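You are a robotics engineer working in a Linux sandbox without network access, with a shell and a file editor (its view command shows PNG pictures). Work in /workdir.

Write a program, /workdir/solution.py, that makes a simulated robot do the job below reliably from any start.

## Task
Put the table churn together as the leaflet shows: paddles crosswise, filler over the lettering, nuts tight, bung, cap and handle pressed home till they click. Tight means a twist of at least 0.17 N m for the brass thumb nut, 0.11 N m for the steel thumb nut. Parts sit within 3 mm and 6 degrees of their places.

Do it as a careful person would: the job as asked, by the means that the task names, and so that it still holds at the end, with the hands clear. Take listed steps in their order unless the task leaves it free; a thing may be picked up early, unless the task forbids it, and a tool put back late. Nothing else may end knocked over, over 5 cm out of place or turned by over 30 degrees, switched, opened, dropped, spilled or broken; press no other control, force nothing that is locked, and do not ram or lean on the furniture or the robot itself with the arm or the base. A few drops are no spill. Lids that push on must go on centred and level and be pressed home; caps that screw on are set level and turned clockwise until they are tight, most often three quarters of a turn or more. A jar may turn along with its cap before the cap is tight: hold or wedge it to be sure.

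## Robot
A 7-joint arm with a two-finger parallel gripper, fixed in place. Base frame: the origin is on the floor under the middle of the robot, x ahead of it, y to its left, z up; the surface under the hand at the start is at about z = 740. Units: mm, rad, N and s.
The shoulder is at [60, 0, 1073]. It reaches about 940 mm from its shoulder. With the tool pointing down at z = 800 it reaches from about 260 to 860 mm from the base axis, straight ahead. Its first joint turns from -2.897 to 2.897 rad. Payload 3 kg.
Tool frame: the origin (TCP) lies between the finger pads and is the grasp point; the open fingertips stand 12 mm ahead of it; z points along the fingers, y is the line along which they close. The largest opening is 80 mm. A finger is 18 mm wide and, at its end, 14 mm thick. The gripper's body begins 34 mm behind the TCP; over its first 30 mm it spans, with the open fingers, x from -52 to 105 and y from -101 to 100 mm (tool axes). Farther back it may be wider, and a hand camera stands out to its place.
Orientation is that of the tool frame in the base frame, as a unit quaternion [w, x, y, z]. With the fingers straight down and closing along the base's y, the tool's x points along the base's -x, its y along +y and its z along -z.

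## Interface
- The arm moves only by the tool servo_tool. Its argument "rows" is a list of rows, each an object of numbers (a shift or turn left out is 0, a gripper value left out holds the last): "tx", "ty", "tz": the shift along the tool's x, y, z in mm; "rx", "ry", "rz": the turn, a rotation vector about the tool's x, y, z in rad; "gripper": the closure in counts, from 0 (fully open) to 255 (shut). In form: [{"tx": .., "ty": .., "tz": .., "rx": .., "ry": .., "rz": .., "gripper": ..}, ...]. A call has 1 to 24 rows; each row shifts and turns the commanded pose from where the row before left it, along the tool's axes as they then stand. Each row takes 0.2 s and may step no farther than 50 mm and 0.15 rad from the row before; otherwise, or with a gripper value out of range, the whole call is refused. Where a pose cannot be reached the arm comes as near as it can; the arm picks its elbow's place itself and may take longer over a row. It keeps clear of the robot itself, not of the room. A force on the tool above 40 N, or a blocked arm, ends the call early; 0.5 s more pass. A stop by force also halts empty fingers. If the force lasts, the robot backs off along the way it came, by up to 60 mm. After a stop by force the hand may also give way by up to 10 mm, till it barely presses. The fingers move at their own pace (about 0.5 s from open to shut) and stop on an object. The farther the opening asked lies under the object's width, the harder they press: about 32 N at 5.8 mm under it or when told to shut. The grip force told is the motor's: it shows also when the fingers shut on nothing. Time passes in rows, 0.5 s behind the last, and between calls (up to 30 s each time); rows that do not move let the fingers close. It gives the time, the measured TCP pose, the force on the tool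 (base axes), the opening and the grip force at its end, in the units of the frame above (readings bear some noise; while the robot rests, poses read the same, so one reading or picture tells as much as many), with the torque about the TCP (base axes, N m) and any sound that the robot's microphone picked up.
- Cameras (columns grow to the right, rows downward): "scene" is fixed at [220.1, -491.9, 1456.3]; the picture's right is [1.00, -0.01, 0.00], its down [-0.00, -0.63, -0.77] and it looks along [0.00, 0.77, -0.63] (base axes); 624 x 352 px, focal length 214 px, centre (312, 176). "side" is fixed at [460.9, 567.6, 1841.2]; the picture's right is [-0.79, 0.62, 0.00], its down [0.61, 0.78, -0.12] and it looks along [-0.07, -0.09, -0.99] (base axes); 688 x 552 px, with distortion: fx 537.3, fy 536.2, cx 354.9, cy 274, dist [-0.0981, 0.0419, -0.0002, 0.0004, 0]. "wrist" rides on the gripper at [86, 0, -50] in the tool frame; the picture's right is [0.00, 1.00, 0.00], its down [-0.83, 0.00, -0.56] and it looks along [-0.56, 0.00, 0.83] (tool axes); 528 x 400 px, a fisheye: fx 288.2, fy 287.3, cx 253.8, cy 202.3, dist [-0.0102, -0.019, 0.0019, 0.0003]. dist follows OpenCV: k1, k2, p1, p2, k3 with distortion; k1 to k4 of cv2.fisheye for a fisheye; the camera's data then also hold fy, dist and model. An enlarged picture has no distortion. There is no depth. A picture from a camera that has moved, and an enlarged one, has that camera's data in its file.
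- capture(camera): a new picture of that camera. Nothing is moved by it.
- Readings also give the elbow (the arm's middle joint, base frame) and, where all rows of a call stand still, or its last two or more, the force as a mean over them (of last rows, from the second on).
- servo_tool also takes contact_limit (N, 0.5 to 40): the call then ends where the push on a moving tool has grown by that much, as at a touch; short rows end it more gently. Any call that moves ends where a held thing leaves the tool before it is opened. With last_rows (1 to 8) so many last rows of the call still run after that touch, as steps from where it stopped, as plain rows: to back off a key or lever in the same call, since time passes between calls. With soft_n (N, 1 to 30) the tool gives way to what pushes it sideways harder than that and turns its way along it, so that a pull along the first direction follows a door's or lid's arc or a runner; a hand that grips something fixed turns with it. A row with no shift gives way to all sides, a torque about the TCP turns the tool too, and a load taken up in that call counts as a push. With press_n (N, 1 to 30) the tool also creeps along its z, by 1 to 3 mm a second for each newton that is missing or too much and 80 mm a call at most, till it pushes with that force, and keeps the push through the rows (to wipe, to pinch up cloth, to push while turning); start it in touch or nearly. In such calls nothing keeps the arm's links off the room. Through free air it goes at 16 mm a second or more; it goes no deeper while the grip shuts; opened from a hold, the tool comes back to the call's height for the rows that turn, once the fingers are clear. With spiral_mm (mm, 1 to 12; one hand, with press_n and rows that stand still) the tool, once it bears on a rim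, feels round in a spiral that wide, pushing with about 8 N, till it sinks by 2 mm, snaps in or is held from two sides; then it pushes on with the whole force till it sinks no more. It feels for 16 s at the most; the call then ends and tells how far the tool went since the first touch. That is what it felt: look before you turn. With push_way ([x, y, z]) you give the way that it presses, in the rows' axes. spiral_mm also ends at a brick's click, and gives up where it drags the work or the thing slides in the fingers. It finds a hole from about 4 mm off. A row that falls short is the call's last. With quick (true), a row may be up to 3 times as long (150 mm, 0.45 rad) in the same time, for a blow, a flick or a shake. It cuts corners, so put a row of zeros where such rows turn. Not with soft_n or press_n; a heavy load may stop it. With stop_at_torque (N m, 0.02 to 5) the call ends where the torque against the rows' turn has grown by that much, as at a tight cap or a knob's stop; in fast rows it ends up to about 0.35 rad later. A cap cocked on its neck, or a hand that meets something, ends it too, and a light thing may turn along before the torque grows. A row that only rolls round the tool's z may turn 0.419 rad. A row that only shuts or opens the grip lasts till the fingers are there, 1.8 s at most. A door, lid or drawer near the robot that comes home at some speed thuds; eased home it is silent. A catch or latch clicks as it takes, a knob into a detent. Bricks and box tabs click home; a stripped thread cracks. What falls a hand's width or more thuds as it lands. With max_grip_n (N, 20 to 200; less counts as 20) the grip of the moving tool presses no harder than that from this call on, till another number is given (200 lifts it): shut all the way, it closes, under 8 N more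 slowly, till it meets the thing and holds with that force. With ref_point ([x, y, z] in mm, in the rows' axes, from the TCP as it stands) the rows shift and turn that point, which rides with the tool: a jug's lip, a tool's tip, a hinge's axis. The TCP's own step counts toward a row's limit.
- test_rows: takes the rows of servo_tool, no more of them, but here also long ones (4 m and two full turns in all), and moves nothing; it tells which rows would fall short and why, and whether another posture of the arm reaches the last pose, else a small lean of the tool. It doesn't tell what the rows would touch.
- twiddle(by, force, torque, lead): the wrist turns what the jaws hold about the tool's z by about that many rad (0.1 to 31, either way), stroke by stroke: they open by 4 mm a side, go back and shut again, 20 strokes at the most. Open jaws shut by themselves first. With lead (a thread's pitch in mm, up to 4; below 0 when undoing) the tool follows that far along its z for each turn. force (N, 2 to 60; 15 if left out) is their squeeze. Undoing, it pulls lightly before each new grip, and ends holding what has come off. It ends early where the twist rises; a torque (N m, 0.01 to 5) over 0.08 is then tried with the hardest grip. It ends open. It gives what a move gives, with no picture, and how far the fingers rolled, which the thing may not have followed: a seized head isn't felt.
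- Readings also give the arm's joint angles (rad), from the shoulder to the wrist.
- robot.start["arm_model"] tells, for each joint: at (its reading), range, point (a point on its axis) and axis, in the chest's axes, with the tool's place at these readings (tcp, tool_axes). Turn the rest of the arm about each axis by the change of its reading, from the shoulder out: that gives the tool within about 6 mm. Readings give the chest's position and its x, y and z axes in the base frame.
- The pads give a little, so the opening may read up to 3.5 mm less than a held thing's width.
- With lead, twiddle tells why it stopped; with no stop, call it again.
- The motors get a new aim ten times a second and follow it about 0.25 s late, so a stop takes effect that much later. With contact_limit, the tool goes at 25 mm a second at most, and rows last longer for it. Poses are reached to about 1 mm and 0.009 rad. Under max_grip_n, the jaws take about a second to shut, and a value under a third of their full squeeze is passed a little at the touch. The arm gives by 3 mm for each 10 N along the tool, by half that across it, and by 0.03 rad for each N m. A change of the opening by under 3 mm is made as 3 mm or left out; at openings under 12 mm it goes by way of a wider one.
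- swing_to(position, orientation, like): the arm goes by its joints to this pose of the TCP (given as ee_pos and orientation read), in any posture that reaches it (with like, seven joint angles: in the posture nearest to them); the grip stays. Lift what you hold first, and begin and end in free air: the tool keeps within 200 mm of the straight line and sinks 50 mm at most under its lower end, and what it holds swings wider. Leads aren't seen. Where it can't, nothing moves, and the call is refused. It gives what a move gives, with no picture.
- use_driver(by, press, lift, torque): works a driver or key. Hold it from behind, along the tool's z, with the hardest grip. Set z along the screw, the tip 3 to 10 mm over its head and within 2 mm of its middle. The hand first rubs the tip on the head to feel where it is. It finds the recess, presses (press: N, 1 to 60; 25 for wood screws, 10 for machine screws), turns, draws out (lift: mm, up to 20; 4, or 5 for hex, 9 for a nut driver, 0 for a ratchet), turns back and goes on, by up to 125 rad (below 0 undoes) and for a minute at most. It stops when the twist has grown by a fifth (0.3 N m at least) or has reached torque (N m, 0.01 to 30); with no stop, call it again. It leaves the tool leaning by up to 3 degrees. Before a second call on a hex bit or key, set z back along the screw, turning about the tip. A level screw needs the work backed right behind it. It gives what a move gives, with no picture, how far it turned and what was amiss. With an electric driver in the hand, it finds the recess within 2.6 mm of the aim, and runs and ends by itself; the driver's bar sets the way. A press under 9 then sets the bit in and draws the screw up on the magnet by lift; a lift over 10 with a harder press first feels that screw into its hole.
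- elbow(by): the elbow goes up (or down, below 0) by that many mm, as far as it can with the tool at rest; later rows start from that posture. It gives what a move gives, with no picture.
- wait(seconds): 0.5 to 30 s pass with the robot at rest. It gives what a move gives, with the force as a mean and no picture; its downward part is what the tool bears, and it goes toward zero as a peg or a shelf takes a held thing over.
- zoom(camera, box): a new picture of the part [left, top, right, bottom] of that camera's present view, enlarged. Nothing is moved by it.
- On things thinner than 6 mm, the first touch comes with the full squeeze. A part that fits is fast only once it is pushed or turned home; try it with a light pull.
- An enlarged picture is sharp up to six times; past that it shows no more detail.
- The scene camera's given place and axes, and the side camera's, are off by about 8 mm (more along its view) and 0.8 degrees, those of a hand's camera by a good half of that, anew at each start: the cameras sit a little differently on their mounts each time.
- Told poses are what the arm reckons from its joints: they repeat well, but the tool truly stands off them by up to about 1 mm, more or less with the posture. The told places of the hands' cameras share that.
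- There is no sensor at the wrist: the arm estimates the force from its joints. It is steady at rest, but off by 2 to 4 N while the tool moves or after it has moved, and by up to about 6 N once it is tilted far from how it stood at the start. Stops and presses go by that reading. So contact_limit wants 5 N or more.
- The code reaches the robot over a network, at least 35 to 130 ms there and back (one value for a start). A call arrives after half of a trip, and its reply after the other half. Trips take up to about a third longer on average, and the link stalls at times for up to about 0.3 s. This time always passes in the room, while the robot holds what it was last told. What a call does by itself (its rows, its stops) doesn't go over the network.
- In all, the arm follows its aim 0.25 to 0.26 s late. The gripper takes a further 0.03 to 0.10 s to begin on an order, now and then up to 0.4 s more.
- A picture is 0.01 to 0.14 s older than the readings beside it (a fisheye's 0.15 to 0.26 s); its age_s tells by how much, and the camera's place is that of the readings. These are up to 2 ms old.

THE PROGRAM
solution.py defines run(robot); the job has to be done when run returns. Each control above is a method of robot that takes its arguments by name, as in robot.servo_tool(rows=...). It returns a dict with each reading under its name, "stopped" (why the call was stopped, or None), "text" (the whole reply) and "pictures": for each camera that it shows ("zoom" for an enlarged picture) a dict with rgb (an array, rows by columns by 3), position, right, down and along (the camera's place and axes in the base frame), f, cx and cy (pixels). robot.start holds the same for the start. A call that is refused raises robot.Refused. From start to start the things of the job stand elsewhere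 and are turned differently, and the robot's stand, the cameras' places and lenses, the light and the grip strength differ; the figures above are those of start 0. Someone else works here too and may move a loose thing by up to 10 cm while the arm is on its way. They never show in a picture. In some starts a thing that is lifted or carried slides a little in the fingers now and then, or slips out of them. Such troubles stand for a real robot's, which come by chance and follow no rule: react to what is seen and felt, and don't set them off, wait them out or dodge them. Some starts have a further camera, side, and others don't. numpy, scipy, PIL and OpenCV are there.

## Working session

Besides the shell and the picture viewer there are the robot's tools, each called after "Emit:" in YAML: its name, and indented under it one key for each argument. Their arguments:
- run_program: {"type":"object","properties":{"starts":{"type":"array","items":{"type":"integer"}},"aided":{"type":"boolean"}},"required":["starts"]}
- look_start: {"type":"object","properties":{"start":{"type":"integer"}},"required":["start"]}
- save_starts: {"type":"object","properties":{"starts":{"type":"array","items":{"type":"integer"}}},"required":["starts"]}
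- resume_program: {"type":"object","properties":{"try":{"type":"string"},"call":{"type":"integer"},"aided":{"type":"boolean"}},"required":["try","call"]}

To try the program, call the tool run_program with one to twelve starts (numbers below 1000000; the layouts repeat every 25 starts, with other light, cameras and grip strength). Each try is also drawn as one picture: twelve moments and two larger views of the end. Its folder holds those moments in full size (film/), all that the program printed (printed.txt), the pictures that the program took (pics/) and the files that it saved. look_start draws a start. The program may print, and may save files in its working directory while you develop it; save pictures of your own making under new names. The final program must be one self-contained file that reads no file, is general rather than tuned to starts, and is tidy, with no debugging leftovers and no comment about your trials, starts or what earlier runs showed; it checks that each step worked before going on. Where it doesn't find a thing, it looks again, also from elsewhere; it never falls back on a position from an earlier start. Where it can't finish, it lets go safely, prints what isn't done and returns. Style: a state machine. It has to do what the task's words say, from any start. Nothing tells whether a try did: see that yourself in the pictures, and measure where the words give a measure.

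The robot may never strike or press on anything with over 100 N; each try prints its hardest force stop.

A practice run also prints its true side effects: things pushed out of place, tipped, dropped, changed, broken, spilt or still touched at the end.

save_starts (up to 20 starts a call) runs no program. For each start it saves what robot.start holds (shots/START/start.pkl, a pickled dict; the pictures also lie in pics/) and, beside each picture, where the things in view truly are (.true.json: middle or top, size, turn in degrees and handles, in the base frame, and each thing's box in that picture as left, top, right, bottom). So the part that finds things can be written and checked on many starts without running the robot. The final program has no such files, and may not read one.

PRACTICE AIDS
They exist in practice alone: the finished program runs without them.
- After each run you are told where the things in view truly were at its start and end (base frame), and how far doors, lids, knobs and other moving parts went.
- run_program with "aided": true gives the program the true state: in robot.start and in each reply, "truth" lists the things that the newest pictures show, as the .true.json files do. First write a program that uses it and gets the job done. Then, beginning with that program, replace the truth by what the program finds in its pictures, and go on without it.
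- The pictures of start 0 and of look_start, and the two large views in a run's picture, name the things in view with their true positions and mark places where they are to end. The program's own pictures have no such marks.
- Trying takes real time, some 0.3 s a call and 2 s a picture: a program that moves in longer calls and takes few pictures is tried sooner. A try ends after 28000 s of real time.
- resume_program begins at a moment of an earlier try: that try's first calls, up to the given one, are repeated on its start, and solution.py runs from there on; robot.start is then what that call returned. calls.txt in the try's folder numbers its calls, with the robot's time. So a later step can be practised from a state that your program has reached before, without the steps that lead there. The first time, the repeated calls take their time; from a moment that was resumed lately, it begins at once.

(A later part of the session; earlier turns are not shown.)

```bash
cd /workdir; cut -c1-240 runs/028_start8/log.txt | head -70
```

```text
== survey [spindle] call 0 t=0 wall=0
   #1 servo_tool  [0] p=[324.5, 283.4, 1119.1] F=[0.2, 0.0, 0.2] M=[0.01, 0.03, 0.0] w=80.0  
   #3 swing_to {'q': [1.293, 0.157, -0.284, 1.953, -0.529, 1.201, -1.143]}  p=[429.6, 436.3, 1052.1] F=[-0.5, -0.5, -0.2] M=[-0.14, -0.02, -0.11] w=80.0  
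   fit#5 other 0.67 [ -96.76  544.55 1055.36] yaw -166.3 tilt 149.0 (0.1s)
   patch#38 A=1320 [664. 205.] ('crank handle', 6) [ 0.43  0.28 -0.75] handle=0.47/t1.5 cap=0.26/t0.0 collar=0.22/t0.0 2.1s
   patch#52 A=368 [494. 612.] ('churn crock', 70) [ 0.02  0.02 -0.36] cap=0.15/t0.0 brass nut=0.14/t3.1 handle=0.14/t1.5 0.9s
   patch#57 A=288 [465. 734.] ('spindle holder', 45) [ 0.27  0.24 -0.56] handle=0.17/t0.0 cap=0.16/t0.0 steel nut=0.15/t0.0 0.7s
== study_crock [spindle] call 65 t=133 wall=148
   fit#76 crock 0.58 [550.64 571.83 740.37] yaw 57.5 tilt 0.0 (0.1s)
   calib 0.52 [ 85.2   -4.52 -46.9 ] [551.8 569.8 740.2]
== shift_churn [spindle] call 76 t=159 wall=165
   fit#78 crock 0.76 [551.94 569.76 740.44] yaw 57.4 tilt 0.1 (0.2s)
   #79 servo_tool  [170] p=[530.8, 551.9, 1004.6] F=[-1.9, 0.4, 0.0] M=[-0.1, -0.25, -0.41] w=27.0  
   #85 servo_tool  [255] p=[509.1, 503.0, 840.8] F=[-1.8, 0.4, 0.6] M=[0.15, -0.33, -0.05] w=18.0  
   #87 servo_tool  [170] p=[478.4, 467.7, 840.9] F=[-1.3, -0.1, 0.5] M=[0.13, -0.11, -0.22] w=27.0  
   fit#91 crock 0.72 [522.99 533.01 740.32] yaw 57.2 tilt 0.1 (0.2s)
== pick [spindle] call 91 t=189 wall=190
   #92 servo_tool  [194] p=[512.9, 521.8, 1007.2] F=[-1.4, 0.1, -0.9] M=[0.11, -0.26, -0.22] w=19.0  
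   fit#95 spindle 0.38 [446.   694.81 744.27] yaw 65.6 tilt 3.5 (2.3s)
spindle: the part is not where it was seen
== recover [spindle] call 95 t=195 wall=196
   #96 wait {'seconds': 1.5}  p=[448.4, 695.2, 916.9] F=[-1.3, 0.5, 0.1] M=[0.01, -0.26, -0.29] w=19.0  
   #97 servo_tool  [194] p=[448.4, 695.2, 916.9] F=[-1.4, 0.3, 0.0] M=[0.02, -0.27, -0.29] w=19.0  
== survey [spindle] call 98 t=204 wall=202
   #99 servo_tool  [0] p=[444.2, 687.0, 1000.1] F=[-1.0, -0.4, 0.1] M=[-0.11, -0.25, -0.25] w=80.0  
   #101 swing_to {'q': [1.333, 0.154, -0.068, 1.944, -0.562, 1.227, -1.121]}  p=[313.6, 512.7, 1054.9] F=[-0.9, 0.5, -0.6] M=[-0.08, -0.14, -0.27] w=80.0  
   fit#127 crock 0.75 [522.63 533.85 740.54] yaw 57.3 tilt 0.1 (0.2s)
   patch#130 A=1120 [609. 757.] ('spindle holder', 177) [ 0.01  0.01 -0.27] spindle=0.22/t1.6 1.5s
   patch#132 A=1016 [869. 451.] ('churn lid', 146) [ 0.01  0.01 -0.17] spindle=0.40/t1.6 1.4s
== shift_churn [spindle] call 132 t=266 wall=256
   fit#135 crock 0.71 [523.08 533.24 740.62] yaw 57.2 tilt 0.1 (0.2s)
spindle: there is no way to take the part and mount it
== recover [spindle] call 135 t=274 wall=263
   #136 wait {'seconds': 1.5}  p=[509.0, 557.8, 1005.9] F=[-0.9, 0.6, 0.2] M=[0.11, -0.27, -0.05] w=80.0  
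   #137 servo_tool  [0] p=[509.0, 557.9, 1005.9] F=[-0.9, 0.6, 0.2] M=[0.11, -0.27, -0.04] w=80.0  
== survey [spindle] call 138 t=280 wall=267
   #139 servo_tool  [0] p=[509.0, 557.8, 1005.9] F=[-0.8, 0.6, 0.0] M=[0.11, -0.26, -0.06] w=80.0  
   #141 swing_to {'q': [1.316, 0.155, -0.229, 1.946, -0.539, 1.211, -1.141]}  p=[396.8, 463.2, 1054.5] F=[-1.1, 0.9, 1.1] M=[-0.05, 0.05, -0.27] w=80.0  
   fit#167 crock 0.74 [522.9  534.02 740.82] yaw 57.3 tilt 0.2 (0.2s)
   patch#171 A=964 [611. 758.] ('spindle holder', 179) [ 0.01  0.01 -0.2 ] spindle=0.25/t1.6 1.4s
   patch#173 A=980 [864. 449.] ('churn lid', 142) [ 0.01  0.01 -0.07] spindle=0.36/t1.6 1.5s
== pick [spindle] call 173 t=345 wall=320
   #174 servo_tool  [194] p=[813.0, 253.6, 970.6] F=[-0.7, 1.0, 0.0] M=[-0.04, -0.05, -0.25] w=19.0  
   fit#177 spindle 0.38 [446.13 695.69 744.38] yaw 66.4 tilt 4.0 (2.5s)
spindle: the part is not where it was seen
== recover [spindle] call 177 t=354 wall=328
   #178 wait {'seconds': 1.5}  p=[448.9, 695.4, 917.1] F=[-0.5, -0.3, -0.2] M=[0.04, -0.02, 0.08] w=19.0  
   #179 servo_tool  [194] p=[448.8, 695.4, 917.1] F=[-0.8, -0.5, -0.2] M=[0.06, -0.05, 0.1] w=19.0  
== survey [spindle] call 180 t=362 wall=332
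   #181 servo_tool  [0] p=[444.0, 686.8, 999.6] F=[-1.1, 1.1, 0.5] M=[0.07, -0.13, -0.04] w=79.8  
   #183 swing_to {'q': [1.347, 0.152, -0.082, 1.946, -0.562, 1.223, -1.122]}  p=[313.8, 512.4, 1055.0] F=[-0.9, -0.5, 0.0] M=[0.02, -0.3, -0.15] w=79.8  
   fit#208 crock 0.71 [522.83 533.29 740.52] yaw 57.3 tilt 0.2 (0.2s)
   patch#212 A=1136 [607. 755.] ('spindle holder', 175) [ 0.02  0.02 -0.03] spindle=0.27/t1.6 1.4s
   patch#214 A=1080 [868. 451.] ('churn lid', 146) [ 0.01  0.01 -0.13] spindle=0.39/t1.6 1.5s
== shift_churn [spindle] call 214 t=430 wall=383
   fit#218 crock 0.75 [522.74 533.84 740.67] yaw 57.3 tilt 0.2 (0.2s)
spindle: there is no way to take the part and mount it
== recover [spindle] call 218 t=441 wall=392
   #219 wait {'seconds': 1.5}  p=[501.1, 519.6, 1004.7] F=[-1.1, 1.4, 0.4] M=[-0.03, -0.14, -0.56] w=79.8  
   #220 servo_tool  [1] p=[501.1, 519.5, 1004.7] F=[-1.3, 1.3, 0.4] M=[-0.02, -0.15, -0.56] w=79.8  
== survey [spindle] call 221 t=447 wall=397
   #222 servo_tool  [0] p=[501.1, 519.6, 1004.7] F=[-1.2, 1.1, 0.5] M=[-0.01, -0.15, -0.55] w=79.8  
   #224 swing_to {'q': [1.229, 0.15, -0.164, 1.95, -0.553, 1.215, -1.131]}  p=[408.4, 453.7, 1055.1] F=[-0.8, -0.1, -0.2] M=[0.13, -0.09, -0.39] w=79.8  
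   fit#250 crock 0.70 [522.79 532.91 740.12] yaw 57.3 tilt 0.2 (0.2s)
   patch#254 A=1152 [609. 758.] ('spindle holder', 177) [ 0.01  0.01 -0.22] spindle=0.24/t1.6 1.5s
   patch#256 A=1048 [867. 452.] ('churn lid', 146) [ 0.02  0.01 -0.15] spindle=0.40/t1.6 1.6s
== shift_churn [spindle] call 256 t=514 wall=462
   fit#260 crock 0.75 [522.72 534.14 740.33] yaw 57.3 tilt 0.2 (0.2s)
spindle: there is no way to take the part and mount it
== recover [spindle] call 260 t=526 wall=474
```

```bash
cd /workdir; for s in 2 7 9 10 15; do echo "--- $s"; grep -nE "^[a-z].*:|force|not found" runs/028_start$s/log.txt | cut -c1-220 | grep -v "TOUCH" | head -24; done; ls runs/028_start8 | head -60
```

```text
--- 2
180:   #377 twiddle {'by': 2.0, 'force': 25.0, 'torque': 0.1955, 'lead': 0.05}  p=[482.7, 386.6, 876.3] F=[0.0, 0.2, 0.0] M=[0.05, -0.02, -0.04] w=34.6 {'fingers rolled': 0.559, 'strokes': 2} the twist at the wrist rose 
184:   #397 twiddle {'by': 2.0, 'force': 25.0, 'torque': 0.1955, 'lead': 0.05}  p=[598.0, 491.8, 876.2] F=[-0.2, 1.0, -0.9] M=[-0.13, -0.12, -0.08] w=34.6 {'fingers rolled': 0.314, 'strokes': 2} the twist at the wrist ro
208:   #444 servo_tool {'press_n': 24.0}  p=[564.9, 411.6, 876.1] F=[-0.2, 0.3, 0.7] M=[0.08, 0.02, -0.17] w=0.0 {'heard': 'snap'} stopped in row 2: the force on the tool passed its limit at 40 N (the readings are from a
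210:bung: the arm fell short of its goal
223:bung: the arm fell short of its goal
236:bung: the arm fell short of its goal
249:bung: the arm fell short of its goal
262:bung: the arm fell short of its goal
275:bung: the arm fell short of its goal
296:bung: the churn is not where it was seen
305:bung: the churn is not found
--- 7
166:   #344 twiddle {'by': 2.0, 'force': 25.0, 'torque': 0.1955, 'lead': 0.05}  p=[545.6, 393.8, 876.4] F=[-0.7, 2.3, -3.2] M=[-0.16, -0.12, -0.03] w=34.5 {'fingers rolled': 0.017, 'strokes': 2} the twist at the wrist ro
167:   #346 twiddle {'by': 2.0, 'force': 25.0, 'torque': 0.2465, 'lead': 0.05}  p=[545.5, 394.1, 875.5] F=[-1.5, -0.2, -3.2] M=[0.15, -0.16, 0.1] w=34.5 {'fingers rolled': 0.192, 'strokes': 2} the twist at the wrist rose
171:   #362 twiddle {'by': 2.0, 'force': 25.0, 'torque': 0.1955, 'lead': 0.05}  p=[478.9, 530.4, 876.4] F=[-0.1, 0.2, -3.0] M=[-0.04, -0.12, 0.06] w=34.5 {'fingers rolled': 1.414, 'strokes': 3} the twist at the wrist ros
172:   #364 twiddle {'by': 2.0, 'force': 25.0, 'torque': 0.2465, 'lead': 0.05}  p=[473.5, 528.9, 880.2] F=[-1.8, -0.2, -0.8] M=[0.02, -0.21, 0.03] w=0.0 {'fingers rolled': 1.1, 'strokes': 2} the grip shut on nothing
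173:second brass nut: the nut was not turned: the grip shut on nothing
185:   #390 twiddle {'by': 2.0, 'force': 25.0, 'torque': 0.1955, 'lead': 0.05}  p=[545.1, 393.3, 876.0] F=[-0.9, 2.2, -2.6] M=[-0.18, -0.25, 0.01] w=34.5 {'fingers rolled': 0.035, 'strokes': 2} the twist at the wrist ros
186:   #392 twiddle {'by': 2.0, 'force': 25.0, 'torque': 0.2465, 'lead': 0.05}  p=[545.8, 392.7, 876.2] F=[-0.8, 1.6, -0.7] M=[-0.04, -0.24, 0.14] w=34.5 {'fingers rolled': 0.681, 'strokes': 2} the twist at the wrist ros
190:   #404 twiddle {'by': 2.0, 'force': 25.0, 'torque': 0.1955, 'lead': 0.05}  p=[473.2, 531.5, 875.4] F=[-1.6, 0.5, -2.1] M=[0.06, -0.18, 0.04] w=34.5 {'fingers rolled': 0.192, 'strokes': 2} the twist at the wrist rose
191:   #406 twiddle {'by': 2.0, 'force': 25.0, 'torque': 0.2465, 'lead': 0.05}  p=[473.2, 531.7, 875.1] F=[-2.1, 1.3, -2.4] M=[-0.07, -0.28, 0.02] w=34.5 {'fingers rolled': 0.297, 'strokes': 2} the twist at the wrist ros
217:bung: the arm fell short of its goal
230:bung: the arm fell short of its goal
243:bung: the arm fell short of its goal
256:bung: the arm fell short of its goal
269:bung: the arm fell short of its goal
286:bung: the churn is not found
294:bung: the churn is not found
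301:bung: the churn is not found
--- 9
93:lid: a move was stopped: stopped in row 6: the held thing left the tool; the commanded pose is now the measured one
108:lid: a move was stopped: stopped in row 4: the held thing left the tool; the commanded pose is now the measured one
122:lid: a move was stopped: stopped in row 8: the held thing left the tool; the commanded pose is now the measured one
216:   #504 twiddle {'by': 2.0, 'force': 25.0, 'torque': 0.1955, 'lead': 0.05}  p=[605.1, 336.4, 874.7] F=[0.5, 0.7, -0.9] M=[-0.09, 0.21, 0.06] w=34.6 {'fingers rolled': 0.541, 'strokes': 2} the twist at the wrist rose 
217:   #506 twiddle {'by': 2.0, 'force': 25.0, 'torque': 0.2465, 'lead': 0.05}  p=[605.1, 336.2, 875.5] F=[1.2, 0.2, -0.2] M=[-0.06, 0.2, 0.0] w=34.6 {'fingers rolled': 0.192, 'strokes': 2} the twist at the wrist rose to
221:   #524 twiddle {'by': 2.0, 'force': 25.0, 'torque': 0.1955, 'lead': 0.05}  p=[480.5, 244.2, 875.6] F=[1.0, -0.6, -0.8] M=[0.0, 0.38, 0.15] w=34.6 {'fingers rolled': 0.035, 'strokes': 2} the twist at the wrist rose t
247:bung: the arm fell short of its goal
260:bung: the arm fell short of its goal
273:bung: the arm fell short of its goal
286:bung: the arm fell short of its goal
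299:bung: the arm fell short of its goal
306:bung: the churn is not found
313:bung: the churn is not found
320:bung: the churn is not found
--- 10
22:spindle: the part does not bear on its seat
186:   #390 twiddle {'by': 2.0, 'force': 25.0, 'torque': 0.1955, 'lead': 0.05}  p=[552.2, 434.5, 875.2] F=[1.1, 0.6, -0.1] M=[-0.04, 0.21, -0.1] w=34.4 {'fingers rolled': 0.035, 'strokes': 2} the twist at the wrist rose 
190:   #410 twiddle {'by': 2.0, 'force': 25.0, 'torque': 0.1955, 'lead': 0.05}  p=[584.1, 287.0, 875.5] F=[-0.9, 0.6, 0.0] M=[-0.04, 0.07, -0.05] w=34.4 {'fingers rolled': 0.035, 'strokes': 2} the twist at the wrist rose
216:   #458 servo_tool   p=[535.1, 353.3, 885.0] F=[0.9, -1.1, 5.1] M=[-0.12, 0.05, 0.02] w=0.3  stopped in row 2: the force on the tool passed its limit at 40 N (the readings are from after the stop); the commanded pose
217:bung: a move was stopped: stopped in row 2: the force on the tool passed its limit at 40 N (the readings are from after the stop); the commanded pose is now the measured one
237:bung: the arm fell short of its goal
250:bung: the arm fell short of its goal
263:bung: the arm fell short of its goal
276:bung: the arm fell short of its goal
292:bung: the churn is not found
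299:bung: the churn is not found
307:bung: the churn is not found
--- 15
153:second brass nut: the part is not where it was seen
205:   #447 twiddle {'by': 2.0, 'force': 25.0, 'torque': 0.1955, 'lead': 0.05}  p=[482.5, 475.6, 876.7] F=[0.5, 0.0, -1.5] M=[-0.11, 0.12, -0.13] w=34.4 {'fingers rolled': 1.396, 'strokes': 3} the twist at the wrist rose
209:   #467 twiddle {'by': 2.0, 'force': 25.0, 'torque': 0.1955, 'lead': 0.05}  p=[513.9, 323.2, 876.2] F=[0.4, -0.2, -0.4] M=[-0.18, -0.06, 0.05] w=34.6 {'fingers rolled': 0.035, 'strokes': 2} the twist at the wrist ros
210:   #469 twiddle {'by': 2.0, 'force': 25.0, 'torque': 0.2465, 'lead': 0.05}  p=[514.4, 323.7, 876.3] F=[0.0, -0.3, -0.6] M=[-0.1, -0.07, -0.03] w=34.6 {'fingers rolled': 0.035, 'strokes': 2} the twist at the wrist ros
236:bung: the arm fell short of its goal
249:bung: the arm fell short of its goal
262:bung: the arm fell short of its goal
275:bung: the arm fell short of its goal
292:bung: the arm fell short of its goal
309:bung: the arm fell short of its goal
326:bung: the churn is not found
334:bung: the churn is not found
calls.txt
f0005_other.jpg
f0076_crock.jpg
f0078_crock.jpg
f0091_crock.jpg
f0095_spindle.jpg
f0127_crock.jpg
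f0135_crock.jpg
f0167_crock.jpg
f0177_spindle.jpg
f0208_crock.jpg
f0218_crock.jpg
f0250_crock.jpg
f0260_crock.jpg
f0291_crock.jpg
f0300_crock.jpg
f0330_crock.jpg
f0338_crock.jpg
f0370_crock.jpg
f0378_crock.jpg
film
film.png
log.pkl
log.txt
map0036.png
map0065.png
map0127.png
map0132.png
map0167.png
map0173.png
map0208.png
map0214.png
map0250.png
map0256.png
map0291.png
map0296.png
map0330.png
map0335.png
map0370.png
map0375.png
p0027.jpg
p0030.jpg
p0033.jpg
p0036.jpg
p0038.jpg
p0040.jpg
p0043.jpg
p0045.jpg
p0047.jpg
p0049.jpg
p0052.jpg
p0055.jpg
p0057.jpg
p0059.jpg
p0062.jpg
p0065.jpg
p0130.jpg
p0132.jpg
p0171.jpg
p0173.jpg
```

```bash
cd /workdir; python3 mont.py /tmp/m.png 3 600 runs/028_start8/f0095_spindle.jpg runs/028_start8/f0177_spindle.jpg runs/028_start8/p0132.jpg; cat mont.py; cat dev/views.py dev/tune.py | head -120
```

```text
import sys
from PIL import Image, ImageDraw
out=sys.argv[1]; cols=int(sys.argv[2]); sz=int(sys.argv[3]); fs=sys.argv[4:]
rows=(len(fs)+cols-1)//cols
o=Image.new('RGB',(cols*sz,rows*sz))
for i,f in enumerate(fs):
    im=Image.open(f).convert('RGB'); k=sz/max(im.size); im=im.resize((int(im.size[0]*k),int(im.size[1]*k)),Image.LANCZOS)
    ImageDraw.Draw(im).text((3,3),f.split('/')[-1][:-4],fill=(255,255,0))
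    o.paste(im,((i%cols)*sz,(i//cols)*sz))
o.save(out)
from lib import *
KINDS={k.name:k for k in list(globals().values()) if isinstance(k,Kind)}
def runviews(run):
    run=glob.glob(f'/workdir/runs/{run}*')[0]; D=pickle.load(open(run+'/log.pkl','rb'))
    files=sorted(glob.glob(run+'/pics/*_zoom.png'),key=lambda f:int(f.split('/')[-1].split('_')[0]))[-len(D['views']):]
    assert len(files)==len(D['views']),(len(files),len(D['views']))
    class Lazy(dict):
        def __missing__(s,n):
            e=D['views'][n]; f=files[sorted(D['views']).index(n)]
            v=View(dict(rgb=cv2.imread(f)[...,::-1],f=e['f'],cx=e['c'][0]+.5,cy=e['c'][1]+.5),e['tool'],e['w'],e['mount'].copy(),e.get('load') and (KINDS[e['load'][0]].shape,e['load'][1]))
            v.truth=e['truth']; v.n=n; s[n]=v; return v
    return Lazy(),D
def others_of(f): return [(KINDS[n].shape,T) for n,T in f['others']]
from views import *
from scipy.optimize import minimize
R={}
def rv(run):
    if run not in R: R[run]=runviews(run)
    return R[run]
def sample(run,n,name,z=None,held=None):
    V,D=rv(run); f=[f for f in D['fits'] if f['views'][0]==n and f['shape']==name][0]; views=[V[k] for k in f['views']]; T=f['T'].copy()
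    if held is not None:
        z=views[0].tool[2,3]-held; T=standing((*T[:2,3],z),yaw_of(T)); sp=(2,2,0.1,0.004,0.004,0.1)
    elif z is not None: T=standing((*T[:2,3],z),yaw_of(T)); sp=(2,2,0.2,FIXED,FIXED,0.1)
    else: sp=(2,2,2,0.01,0.01,0.1)
    return [views,T,sp,others_of(f)]
def score(shape,S,update=False):
    tot=[]
    for s in S:
        T,a=fit(s[0],shape,s[1],s[2],s[3],radii=(8,5,3,2) if update else (4,2,2))
        if update: s[1]=standing((*T[:2,3],s[1][2,3]),yaw_of(T)) if s[2][3]<.005 else T
        tot.append(a)
    return np.array(tot)
def tune(build,p,S,rounds=3,step=0.3):
    p=np.array(p,float); best=score(build(*p),S,True).mean()
    for r in range(rounds):
        for i in range(len(p)):
            for sg in (1,-1):
                while True:
                    q=p.copy(); q[i]+=sg*step; s=score(build(*q),S).mean()
                    if s<=best: break
                    p,best=q,s
        best=score(build(*p),S,True).mean(); step/=2
    print(p.round(2),score(build(*p),S).round(2)); return p
def free(shape,S):
    for views,T,sp,oth in S:
        F,a=fit(views,shape,T,(3,3,3,0.015,0.05,0.1),oth); T,_=fit(views,shape,T,sp,oth)
        print('  free-known',(F[:3,3]-T[:3,3]).round(2),round(np.degrees(tilt_of(F)),1),round(a,2))
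def show(shape,S,name='../pics/m.png'):
    ims=[]
    for views,T,sp,oth in S:
        T,_=fit(views,shape,T,sp,oth); ims+=[draw(views[0],[(shape,T)],1.0,oth)]
    save(name,ims,4,450)
```

View /tmp/m.png

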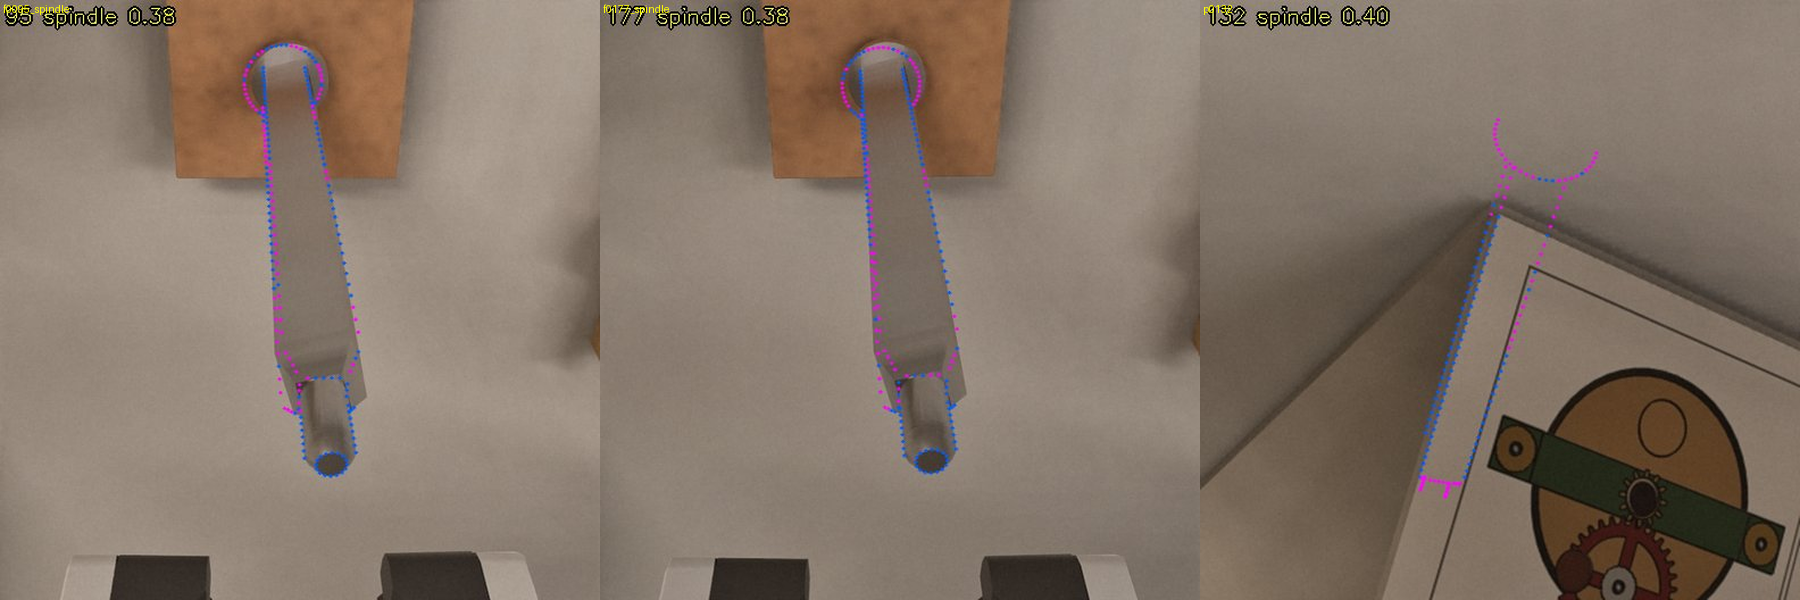

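```bash
cd /workdir; sed -n 196,212p runs/028_start2/log.txt | cut -c1-330; echo; sed -n 276,308p runs/028_start2/log.txt | cut -c1-230; echo ----10; sed -n 10,40p runs/028_start10/log.txt | cut -c1-230; sed -n 206,218p runs/028_start10/log.txt | cut -c1-230
```

```text
   fit#426 bung 0.71 [586.32 430.72 870.38] yaw 42.0 tilt 0.8 (0.1s)
   held True [ -0.61  -0.11 -24.33] yaw -90.0 tilt 0.6 rot [ 0.003  0.011 -0.   ] moved [ 0.64  0.35 -0.26]
   fit#424 lid 0.61 [539.93 439.03 840.34] yaw 42.1 tilt 0.0 (0.3s)
   #431 servo_tool {'contact_limit': 7.0}  p=[565.3, 412.1, 871.1] F=[-1.9, -0.6, 2.2] M=[0.0, -0.08, -0.18] w=27.4  stopped in row 11: TOUCH
   proud [0.8 0.5 1.4]
   #432 servo_tool  [134] p=[564.4, 411.6, 869.9] F=[-1.6, 0.2, -0.4] M=[0.02, -0.11, -0.11] w=38.5  
== secure [bung] call 433 t=1038 wall=1308
   fit#436 lid 0.67 [539.65 439.12 839.7 ] yaw 42.0 tilt 0.0 (0.3s)
   #439 servo_tool  [255] p=[563.5, 411.6, 905.3] F=[0.6, 0.2, 0.1] M=[0.16, 0.18, -0.14] w=0.0  
   #441 servo_tool {'contact_limit': 5}  p=[565.9, 411.9, 883.7] F=[0.8, 0.5, 2.8] M=[-0.06, 0.01, -0.14] w=0.0  stopped in row 7: TOUCH
   #442 servo_tool {'press_n': 12.0}  p=[565.2, 411.6, 882.0] F=[-2.4, -2.5, 12.5] M=[-0.07, 0.0, -0.08] w=0.0  
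   #443 servo_tool {'press_n': 18.0}  p=[565.2, 411.7, 879.8] F=[-4.0, -3.9, 17.8] M=[-0.18, 0.15, -0.02] w=0.0  
   #444 servo_tool {'press_n': 24.0}  p=[564.9, 411.6, 876.1] F=[-0.2, 0.3, 0.7] M=[0.08, 0.02, -0.17] w=0.0 {'heard': 'snap'} stopped in row 2: the force on the tool passed its limit at 40 N (the readings are from after the stop); the commanded pose is now the measured one
   #445 servo_tool {'press_n': 30.0}  p=[566.1, 412.4, 876.0] F=[-7.8, -6.3, 31.6] M=[-0.1, 0.22, -0.19] w=0.7  
bung: the arm fell short of its goal
== recover [bung] call 446 t=1062 wall=1353
   #447 wait {'seconds': 1.5}  p=[564.0, 410.7, 878.2] F=[-0.4, 0.2, -0.1] M=[0.15, -0.08, -0.19] w=0.0  

== recover [bung] call 568 t=1344 wall=1621
   #569 wait {'seconds': 1.5}  p=[565.4, 411.4, 887.6] F=[0.9, 0.9, -0.6] M=[-0.11, 0.14, -0.06] w=0.0  
   #570 servo_tool  [134] p=[565.4, 411.4, 887.6] F=[0.6, 1.2, -0.5] M=[-0.18, 0.07, -0.06] w=38.2  
== rework [bung] call 571 t=1351 wall=1626
   fit#577 lid 0.53 [540.05 439.35 837.  ] yaw 42.4 tilt 0.0 (0.3s)
   fit#580 bung 0.31 [565.44 411.21 838.75] yaw 42.4 tilt 0.0 (0.2s)
   check bung NONE
   fit#587 bung 0.36 [564.72 410.79 836.86] yaw 42.4 tilt 0.0 (0.2s)
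   check bung NONE
   fit#591 bung 0.53 [564.89 413.51 836.43] yaw 42.4 tilt 0.0 (0.2s)
   check bung [ 0.08  4.74 -0.48] yaw -0.0 tilt 0.0
== pick [bung] call 593 t=1400 wall=1669
   #594 servo_tool  [134] p=[574.0, 384.4, 965.5] F=[-1.1, 1.3, -0.7] M=[-0.01, -0.01, -0.11] w=38.2  
   fit#597 bung 0.54 [564.1  413.37 836.53] yaw 42.4 tilt 0.0 (0.1s)
   #600 servo_tool  [255] p=[564.4, 412.9, 861.1] F=[-1.6, 0.1, -0.3] M=[0.14, -0.17, 0.02] w=27.4  
   #601 servo_tool   p=[564.6, 413.7, 890.8] F=[0.0, 1.3, -0.2] M=[-0.16, 0.12, -0.33] w=27.4 {'heard': 'pop'} 
== mount [bung] call 601 t=1413 wall=1685
   fit#607 bung 0.62 [596.51 424.1  865.16] yaw 42.4 tilt 0.0 (0.1s)
   held True [  0.25  -0.13 -22.74] yaw -74.9 tilt 0.0 rot [ 0.033  0.031 -0.   ] moved [ 0.19 -0.04 -1.73]
   fit#604 lid 0.32 [536.9  442.72 837.36] yaw 42.5 tilt 0.0 (0.3s)
bung: the churn is not where it was seen
== recover [bung] call 608 t=1420 wall=1699
   #609 wait {'seconds': 1.5}  p=[596.5, 423.7, 887.8] F=[-0.2, 0.3, -0.3] M=[0.2, -0.06, 0.03] w=27.4  
   fit#613 bung 0.69 [385.94 506.03 771.52] yaw 42.5 tilt 0.0 (0.1s)
   held True [  0.33  -0.23 -22.79] yaw -74.9 tilt 0.0 rot [ 0.011 -0.001 -0.   ] moved [-0.09 -0.09  0.04]
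   #615 servo_tool {'contact_limit': 5}  p=[386.2, 504.3, 761.7] F=[0.5, 0.8, -0.2] M=[-0.22, 0.09, 0.21] w=27.4  stopped in row 14: TOUCH
   #617 servo_tool  [134] p=[386.3, 504.3, 762.4] F=[0.8, 1.1, -0.5] M=[-0.25, 0.13, 0.2] w=37.4  
   fit#622 lid 0.32 [540.19 441.29 836.78] yaw 42.9 tilt 0.0 (0.3s)
   fit#625 lid 0.41 [540.15 440.07 836.69] yaw 43.0 tilt 0.0 (5.2s)
bung: the churn is not found
== recover [bung] call 625 t=1454 wall=1736
== finish [bung] call 625 t=1454 wall=1736
   #626 wait {'seconds': 1.5}  p=[491.0, 394.7, 1144.8] F=[-0.5, 0.1, 1.6] M=[0.27, -0.06, 0.05] w=37.4  
----10
== study_crock [spindle] call 74 t=147 wall=159
   fit#84 crock 0.65 [568.3  360.68 740.63] yaw 103.4 tilt 0.0 (0.2s)
   calib 0.66 [ 86.41   1.01 -47.28] [569.2 361.5 739.9]
== pick [spindle] call 84 t=170 wall=174
   #85 servo_tool  [194] p=[574.7, 334.8, 975.1] F=[1.0, 0.4, 1.5] M=[-0.21, 0.19, 0.08] w=19.2  
   fit#89 spindle 0.60 [532.51 571.42 744.33] yaw 66.6 tilt 3.4 (2.2s)
   #92 servo_tool  [255] p=[527.7, 565.7, 872.2] F=[0.6, 0.7, 0.1] M=[-0.07, 0.17, 0.06] w=9.9  
== mount [spindle] call 93 t=190 wall=192
   fit#98 spindle 0.70 [540.94 353.66 878.78] yaw 102.9 tilt 0.2 (0.1s)
   held True [-6.9000e-01 -3.0000e-02 -1.2762e+02] yaw -0.1 tilt 0.1 rot [ 0.001 -0.001 -0.001] moved [ 0.43 -0.15 -0.46]
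   fit#96 crock 0.51 [569.34 361.42 740.23] yaw -76.4 tilt 0.1 (0.2s)
   proud [ 1.1  0.7 -0.6]
spindle: the part does not bear on its seat
== recover [spindle] call 104 t=210 wall=221
   #105 wait {'seconds': 1.5}  p=[570.3, 362.8, 875.3] F=[-1.5, -1.7, 9.0] M=[-0.22, 0.3, -0.04] w=9.9  
   fit#109 crock 0.73 [569.39 361.25 740.5 ] yaw -77.0 tilt 0.1 (0.2s)
== mount [spindle] call 109 t=220 wall=236
   fit#114 spindle 0.70 [598.93 367.36 879.14] yaw 102.7 tilt 0.2 (0.1s)
   held True [-7.9000e-01 -5.0000e-02 -1.2756e+02] yaw -0.3 tilt 0.1 rot [0.    0.    0.004] moved [ 0.1  -0.03 -0.06]
   fit#112 crock 0.57 [569.18 361.73 739.57] yaw -77.0 tilt 0.1 (0.2s)
   #119 servo_tool {'contact_limit': 7.0}  p=[569.0, 362.7, 875.4] F=[1.0, 0.8, -0.3] M=[-0.14, 0.15, -0.17] w=9.9  stopped in row 24: TOUCH
   proud [0.  0.4 0.3]
   #120 servo_tool  [194] p=[568.9, 362.7, 875.5] F=[1.0, 0.9, -1.0] M=[-0.18, 0.0, -0.1] w=18.9  
== secure [spindle] call 121 t=243 wall=268
== check [spindle] call 121 t=243 wall=268
   fit#124 crock 0.72 [569.45 361.36 740.25] yaw -76.9 tilt 0.1 (0.2s)
   fit#127 spindle 0.72 [569.02 360.79 747.6 ] yaw 102.6 tilt 0.3 (3.2s)
   check spindle [0. 0. 0.] yaw 0.0 tilt 0.0
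== pick [first paddle] call 129 t=256 wall=282
   #130 servo_tool  [150] p=[578.6, 380.5, 1012.4] F=[0.3, 0.8, 0.4] M=[-0.12, 0.0, 0.07] w=32.9  
   fit#134 paddle 0.77 [273.88 464.97 739.76] yaw 35.8 tilt 0.0 (0.2s)
   proud [ 0.3 -0.   1.7]
   #444 servo_tool  [134] p=[531.5, 354.4, 869.5] F=[0.6, 0.3, -0.6] M=[-0.04, 0.09, -0.06] w=38.4  
== secure [bung] call 445 t=1067 wall=1414
   fit#448 lid 0.62 [567.96 362.36 839.92] yaw -77.9 tilt 0.1 (0.3s)
   #451 servo_tool  [255] p=[531.7, 354.4, 904.8] F=[0.6, 0.7, -0.2] M=[-0.1, 0.12, -0.02] w=0.0  
   #453 servo_tool {'contact_limit': 5}  p=[533.1, 354.6, 887.0] F=[1.1, 0.8, 2.5] M=[-0.18, 0.14, -0.01] w=0.0  stopped in row 4: TOUCH
   #454 servo_tool {'press_n': 12.0}  p=[533.8, 353.3, 885.3] F=[2.1, -4.1, 13.3] M=[-0.23, 0.14, 0.08] w=0.0  
   #455 servo_tool {'press_n': 18.0}  p=[534.2, 353.2, 885.0] F=[0.6, -5.2, 17.4] M=[-0.26, 0.16, 0.04] w=0.0  
   #456 servo_tool {'press_n': 24.0}  p=[534.6, 353.2, 884.8] F=[-0.7, -8.2, 23.9] M=[-0.31, 0.18, 0.04] w=0.0  
   #457 servo_tool {'press_n': 30.0}  p=[534.6, 353.3, 884.7] F=[-2.5, -9.7, 30.0] M=[-0.36, 0.22, 0.03] w=0.0  
   #458 servo_tool   p=[535.1, 353.3, 885.0] F=[0.9, -1.1, 5.1] M=[-0.12, 0.05, 0.02] w=0.3  stopped in row 2: the force on the tool passed its limit at 40 N (the readings are from after the stop); the commanded pose is now the me
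bung: a move was stopped: stopped in row 2: the force on the tool passed its limit at 40 N (the readings are from after the stop); the commanded pose is now the measured one
== recover [bung] call 458 t=1090 wall=1458
```

```bash
cd /workdir; sed -n 270,302p runs/028_start7/log.txt | cut -c1-170; ls runs/028_start7/f05[5-9]* runs/028_start7/f06*; python3 mont.py /tmp/m.png 4 480 runs/028_start2/f0577_lid.jpg runs/028_start2/f0580_bung.jpg runs/028_start2/f0622_lid.jpg runs/028_start2/f0625_lid.jpg $(ls runs/028_start7/f05[5-9]* runs/028_start7/f06* | head -8)
```

```text
== recover [bung] call 549 t=1332 wall=1696
   #550 wait {'seconds': 1.5}  p=[541.7, 481.5, 889.5] F=[-0.8, 1.9, -2.5] M=[-0.25, -0.2, -0.1] w=0.0  
   #551 servo_tool  [134] p=[541.9, 481.4, 889.4] F=[-0.9, 3.1, -1.7] M=[-0.4, -0.08, -0.04] w=38.0  
== rework [bung] call 552 t=1338 wall=1701
   fit#556 lid 0.45 [509.22 464.88 841.37] yaw 119.5 tilt 0.0 (0.3s)
   fit#560 bung 0.28 [541.1  481.88 840.21] yaw -15.5 tilt 0.0 (0.2s)
   check bung NONE
   fit#564 bung 0.31 [541.29 482.74 838.85] yaw -15.5 tilt 0.0 (0.2s)
   check bung NONE
   fit#568 bung 0.28 [541.42 482.69 839.66] yaw -15.5 tilt 0.0 (0.2s)
   check bung NONE
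== survey [bung] call 571 t=1375 wall=1731
   #572 servo_tool  [0] p=[547.7, 506.3, 963.0] F=[-1.9, 1.3, -3.1] M=[-0.14, -0.28, 0.14] w=80.0  
   #574 swing_to {'q': [1.115, 0.154, -0.108, 1.957, -0.572, 1.216, -1.11]}  p=[436.1, 429.1, 1051.0] F=[-2.5, 1.3, -1.8] M=[-0.22, -0.23, 0.09] w=80.0  
   fit#602 lid 0.32 [510.56 461.89 841.64] yaw 122.6 tilt 0.0 (0.2s)
   fit#607 lid 0.38 [509.43 466.   841.49] yaw 122.7 tilt 0.0 (5.0s)
bung: the churn is not found
== recover [bung] call 607 t=1441 wall=1790
   #608 wait {'seconds': 1.5}  p=[514.3, 455.6, 1149.4] F=[-2.6, 1.4, -0.9] M=[-0.03, -0.29, 0.03] w=80.0  
   #609 servo_tool  [0] p=[514.3, 455.6, 1149.4] F=[-2.6, 1.4, -0.8] M=[-0.03, -0.3, 0.02] w=80.0  
== rework [bung] call 610 t=1450 wall=1795
   fit#615 lid 0.28 [510.38 463.26 841.7 ] yaw 123.0 tilt 0.0 (0.2s)
   fit#618 lid 0.45 [506.67 468.63 841.49] yaw 122.8 tilt 0.0 (4.9s)
   fit#621 lid 0.23 [499.57 471.32 841.44] yaw 125.1 tilt 0.0 (0.2s)
bung: the churn is not found
== recover [bung] call 621 t=1482 wall=1821
   #622 wait {'seconds': 1.5}  p=[493.6, 455.9, 997.0] F=[-1.9, 1.4, -3.2] M=[-0.13, -0.23, 0.21] w=80.0  
   #623 servo_tool  [0] p=[493.6, 455.9, 997.0] F=[-2.0, 1.4, -3.2] M=[-0.12, -0.23, 0.21] w=80.0  
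== rework [bung] call 624 t=1486 wall=1823
   fit#626 lid 0.20 [499.83 475.96 841.28] yaw 133.3 tilt 0.0 (0.3s)
   fit#629 lid 0.28 [500.82 476.52 841.52] yaw 132.6 tilt 0.0 (5.0s)
bung: the churn is not found
== recover [bung] call 629 t=1494 wall=1835
runs/028_start7/f0556_lid.jpg
runs/028_start7/f0560_bung.jpg
runs/028_start7/f0562_bung.jpg
runs/028_start7/f0564_bung.jpg
runs/028_start7/f0566_bung.jpg
runs/028_start7/f0568_bung.jpg
runs/028_start7/f0571_bung.jpg
runs/028_start7/f0602_lid.jpg
runs/028_start7/f0607_lid.jpg
runs/028_start7/f0615_lid.jpg
runs/028_start7/f0618_lid.jpg
runs/028_start7/f0621_lid.jpg
runs/028_start7/f0626_lid.jpg
runs/028_start7/f0629_lid.jpg
```

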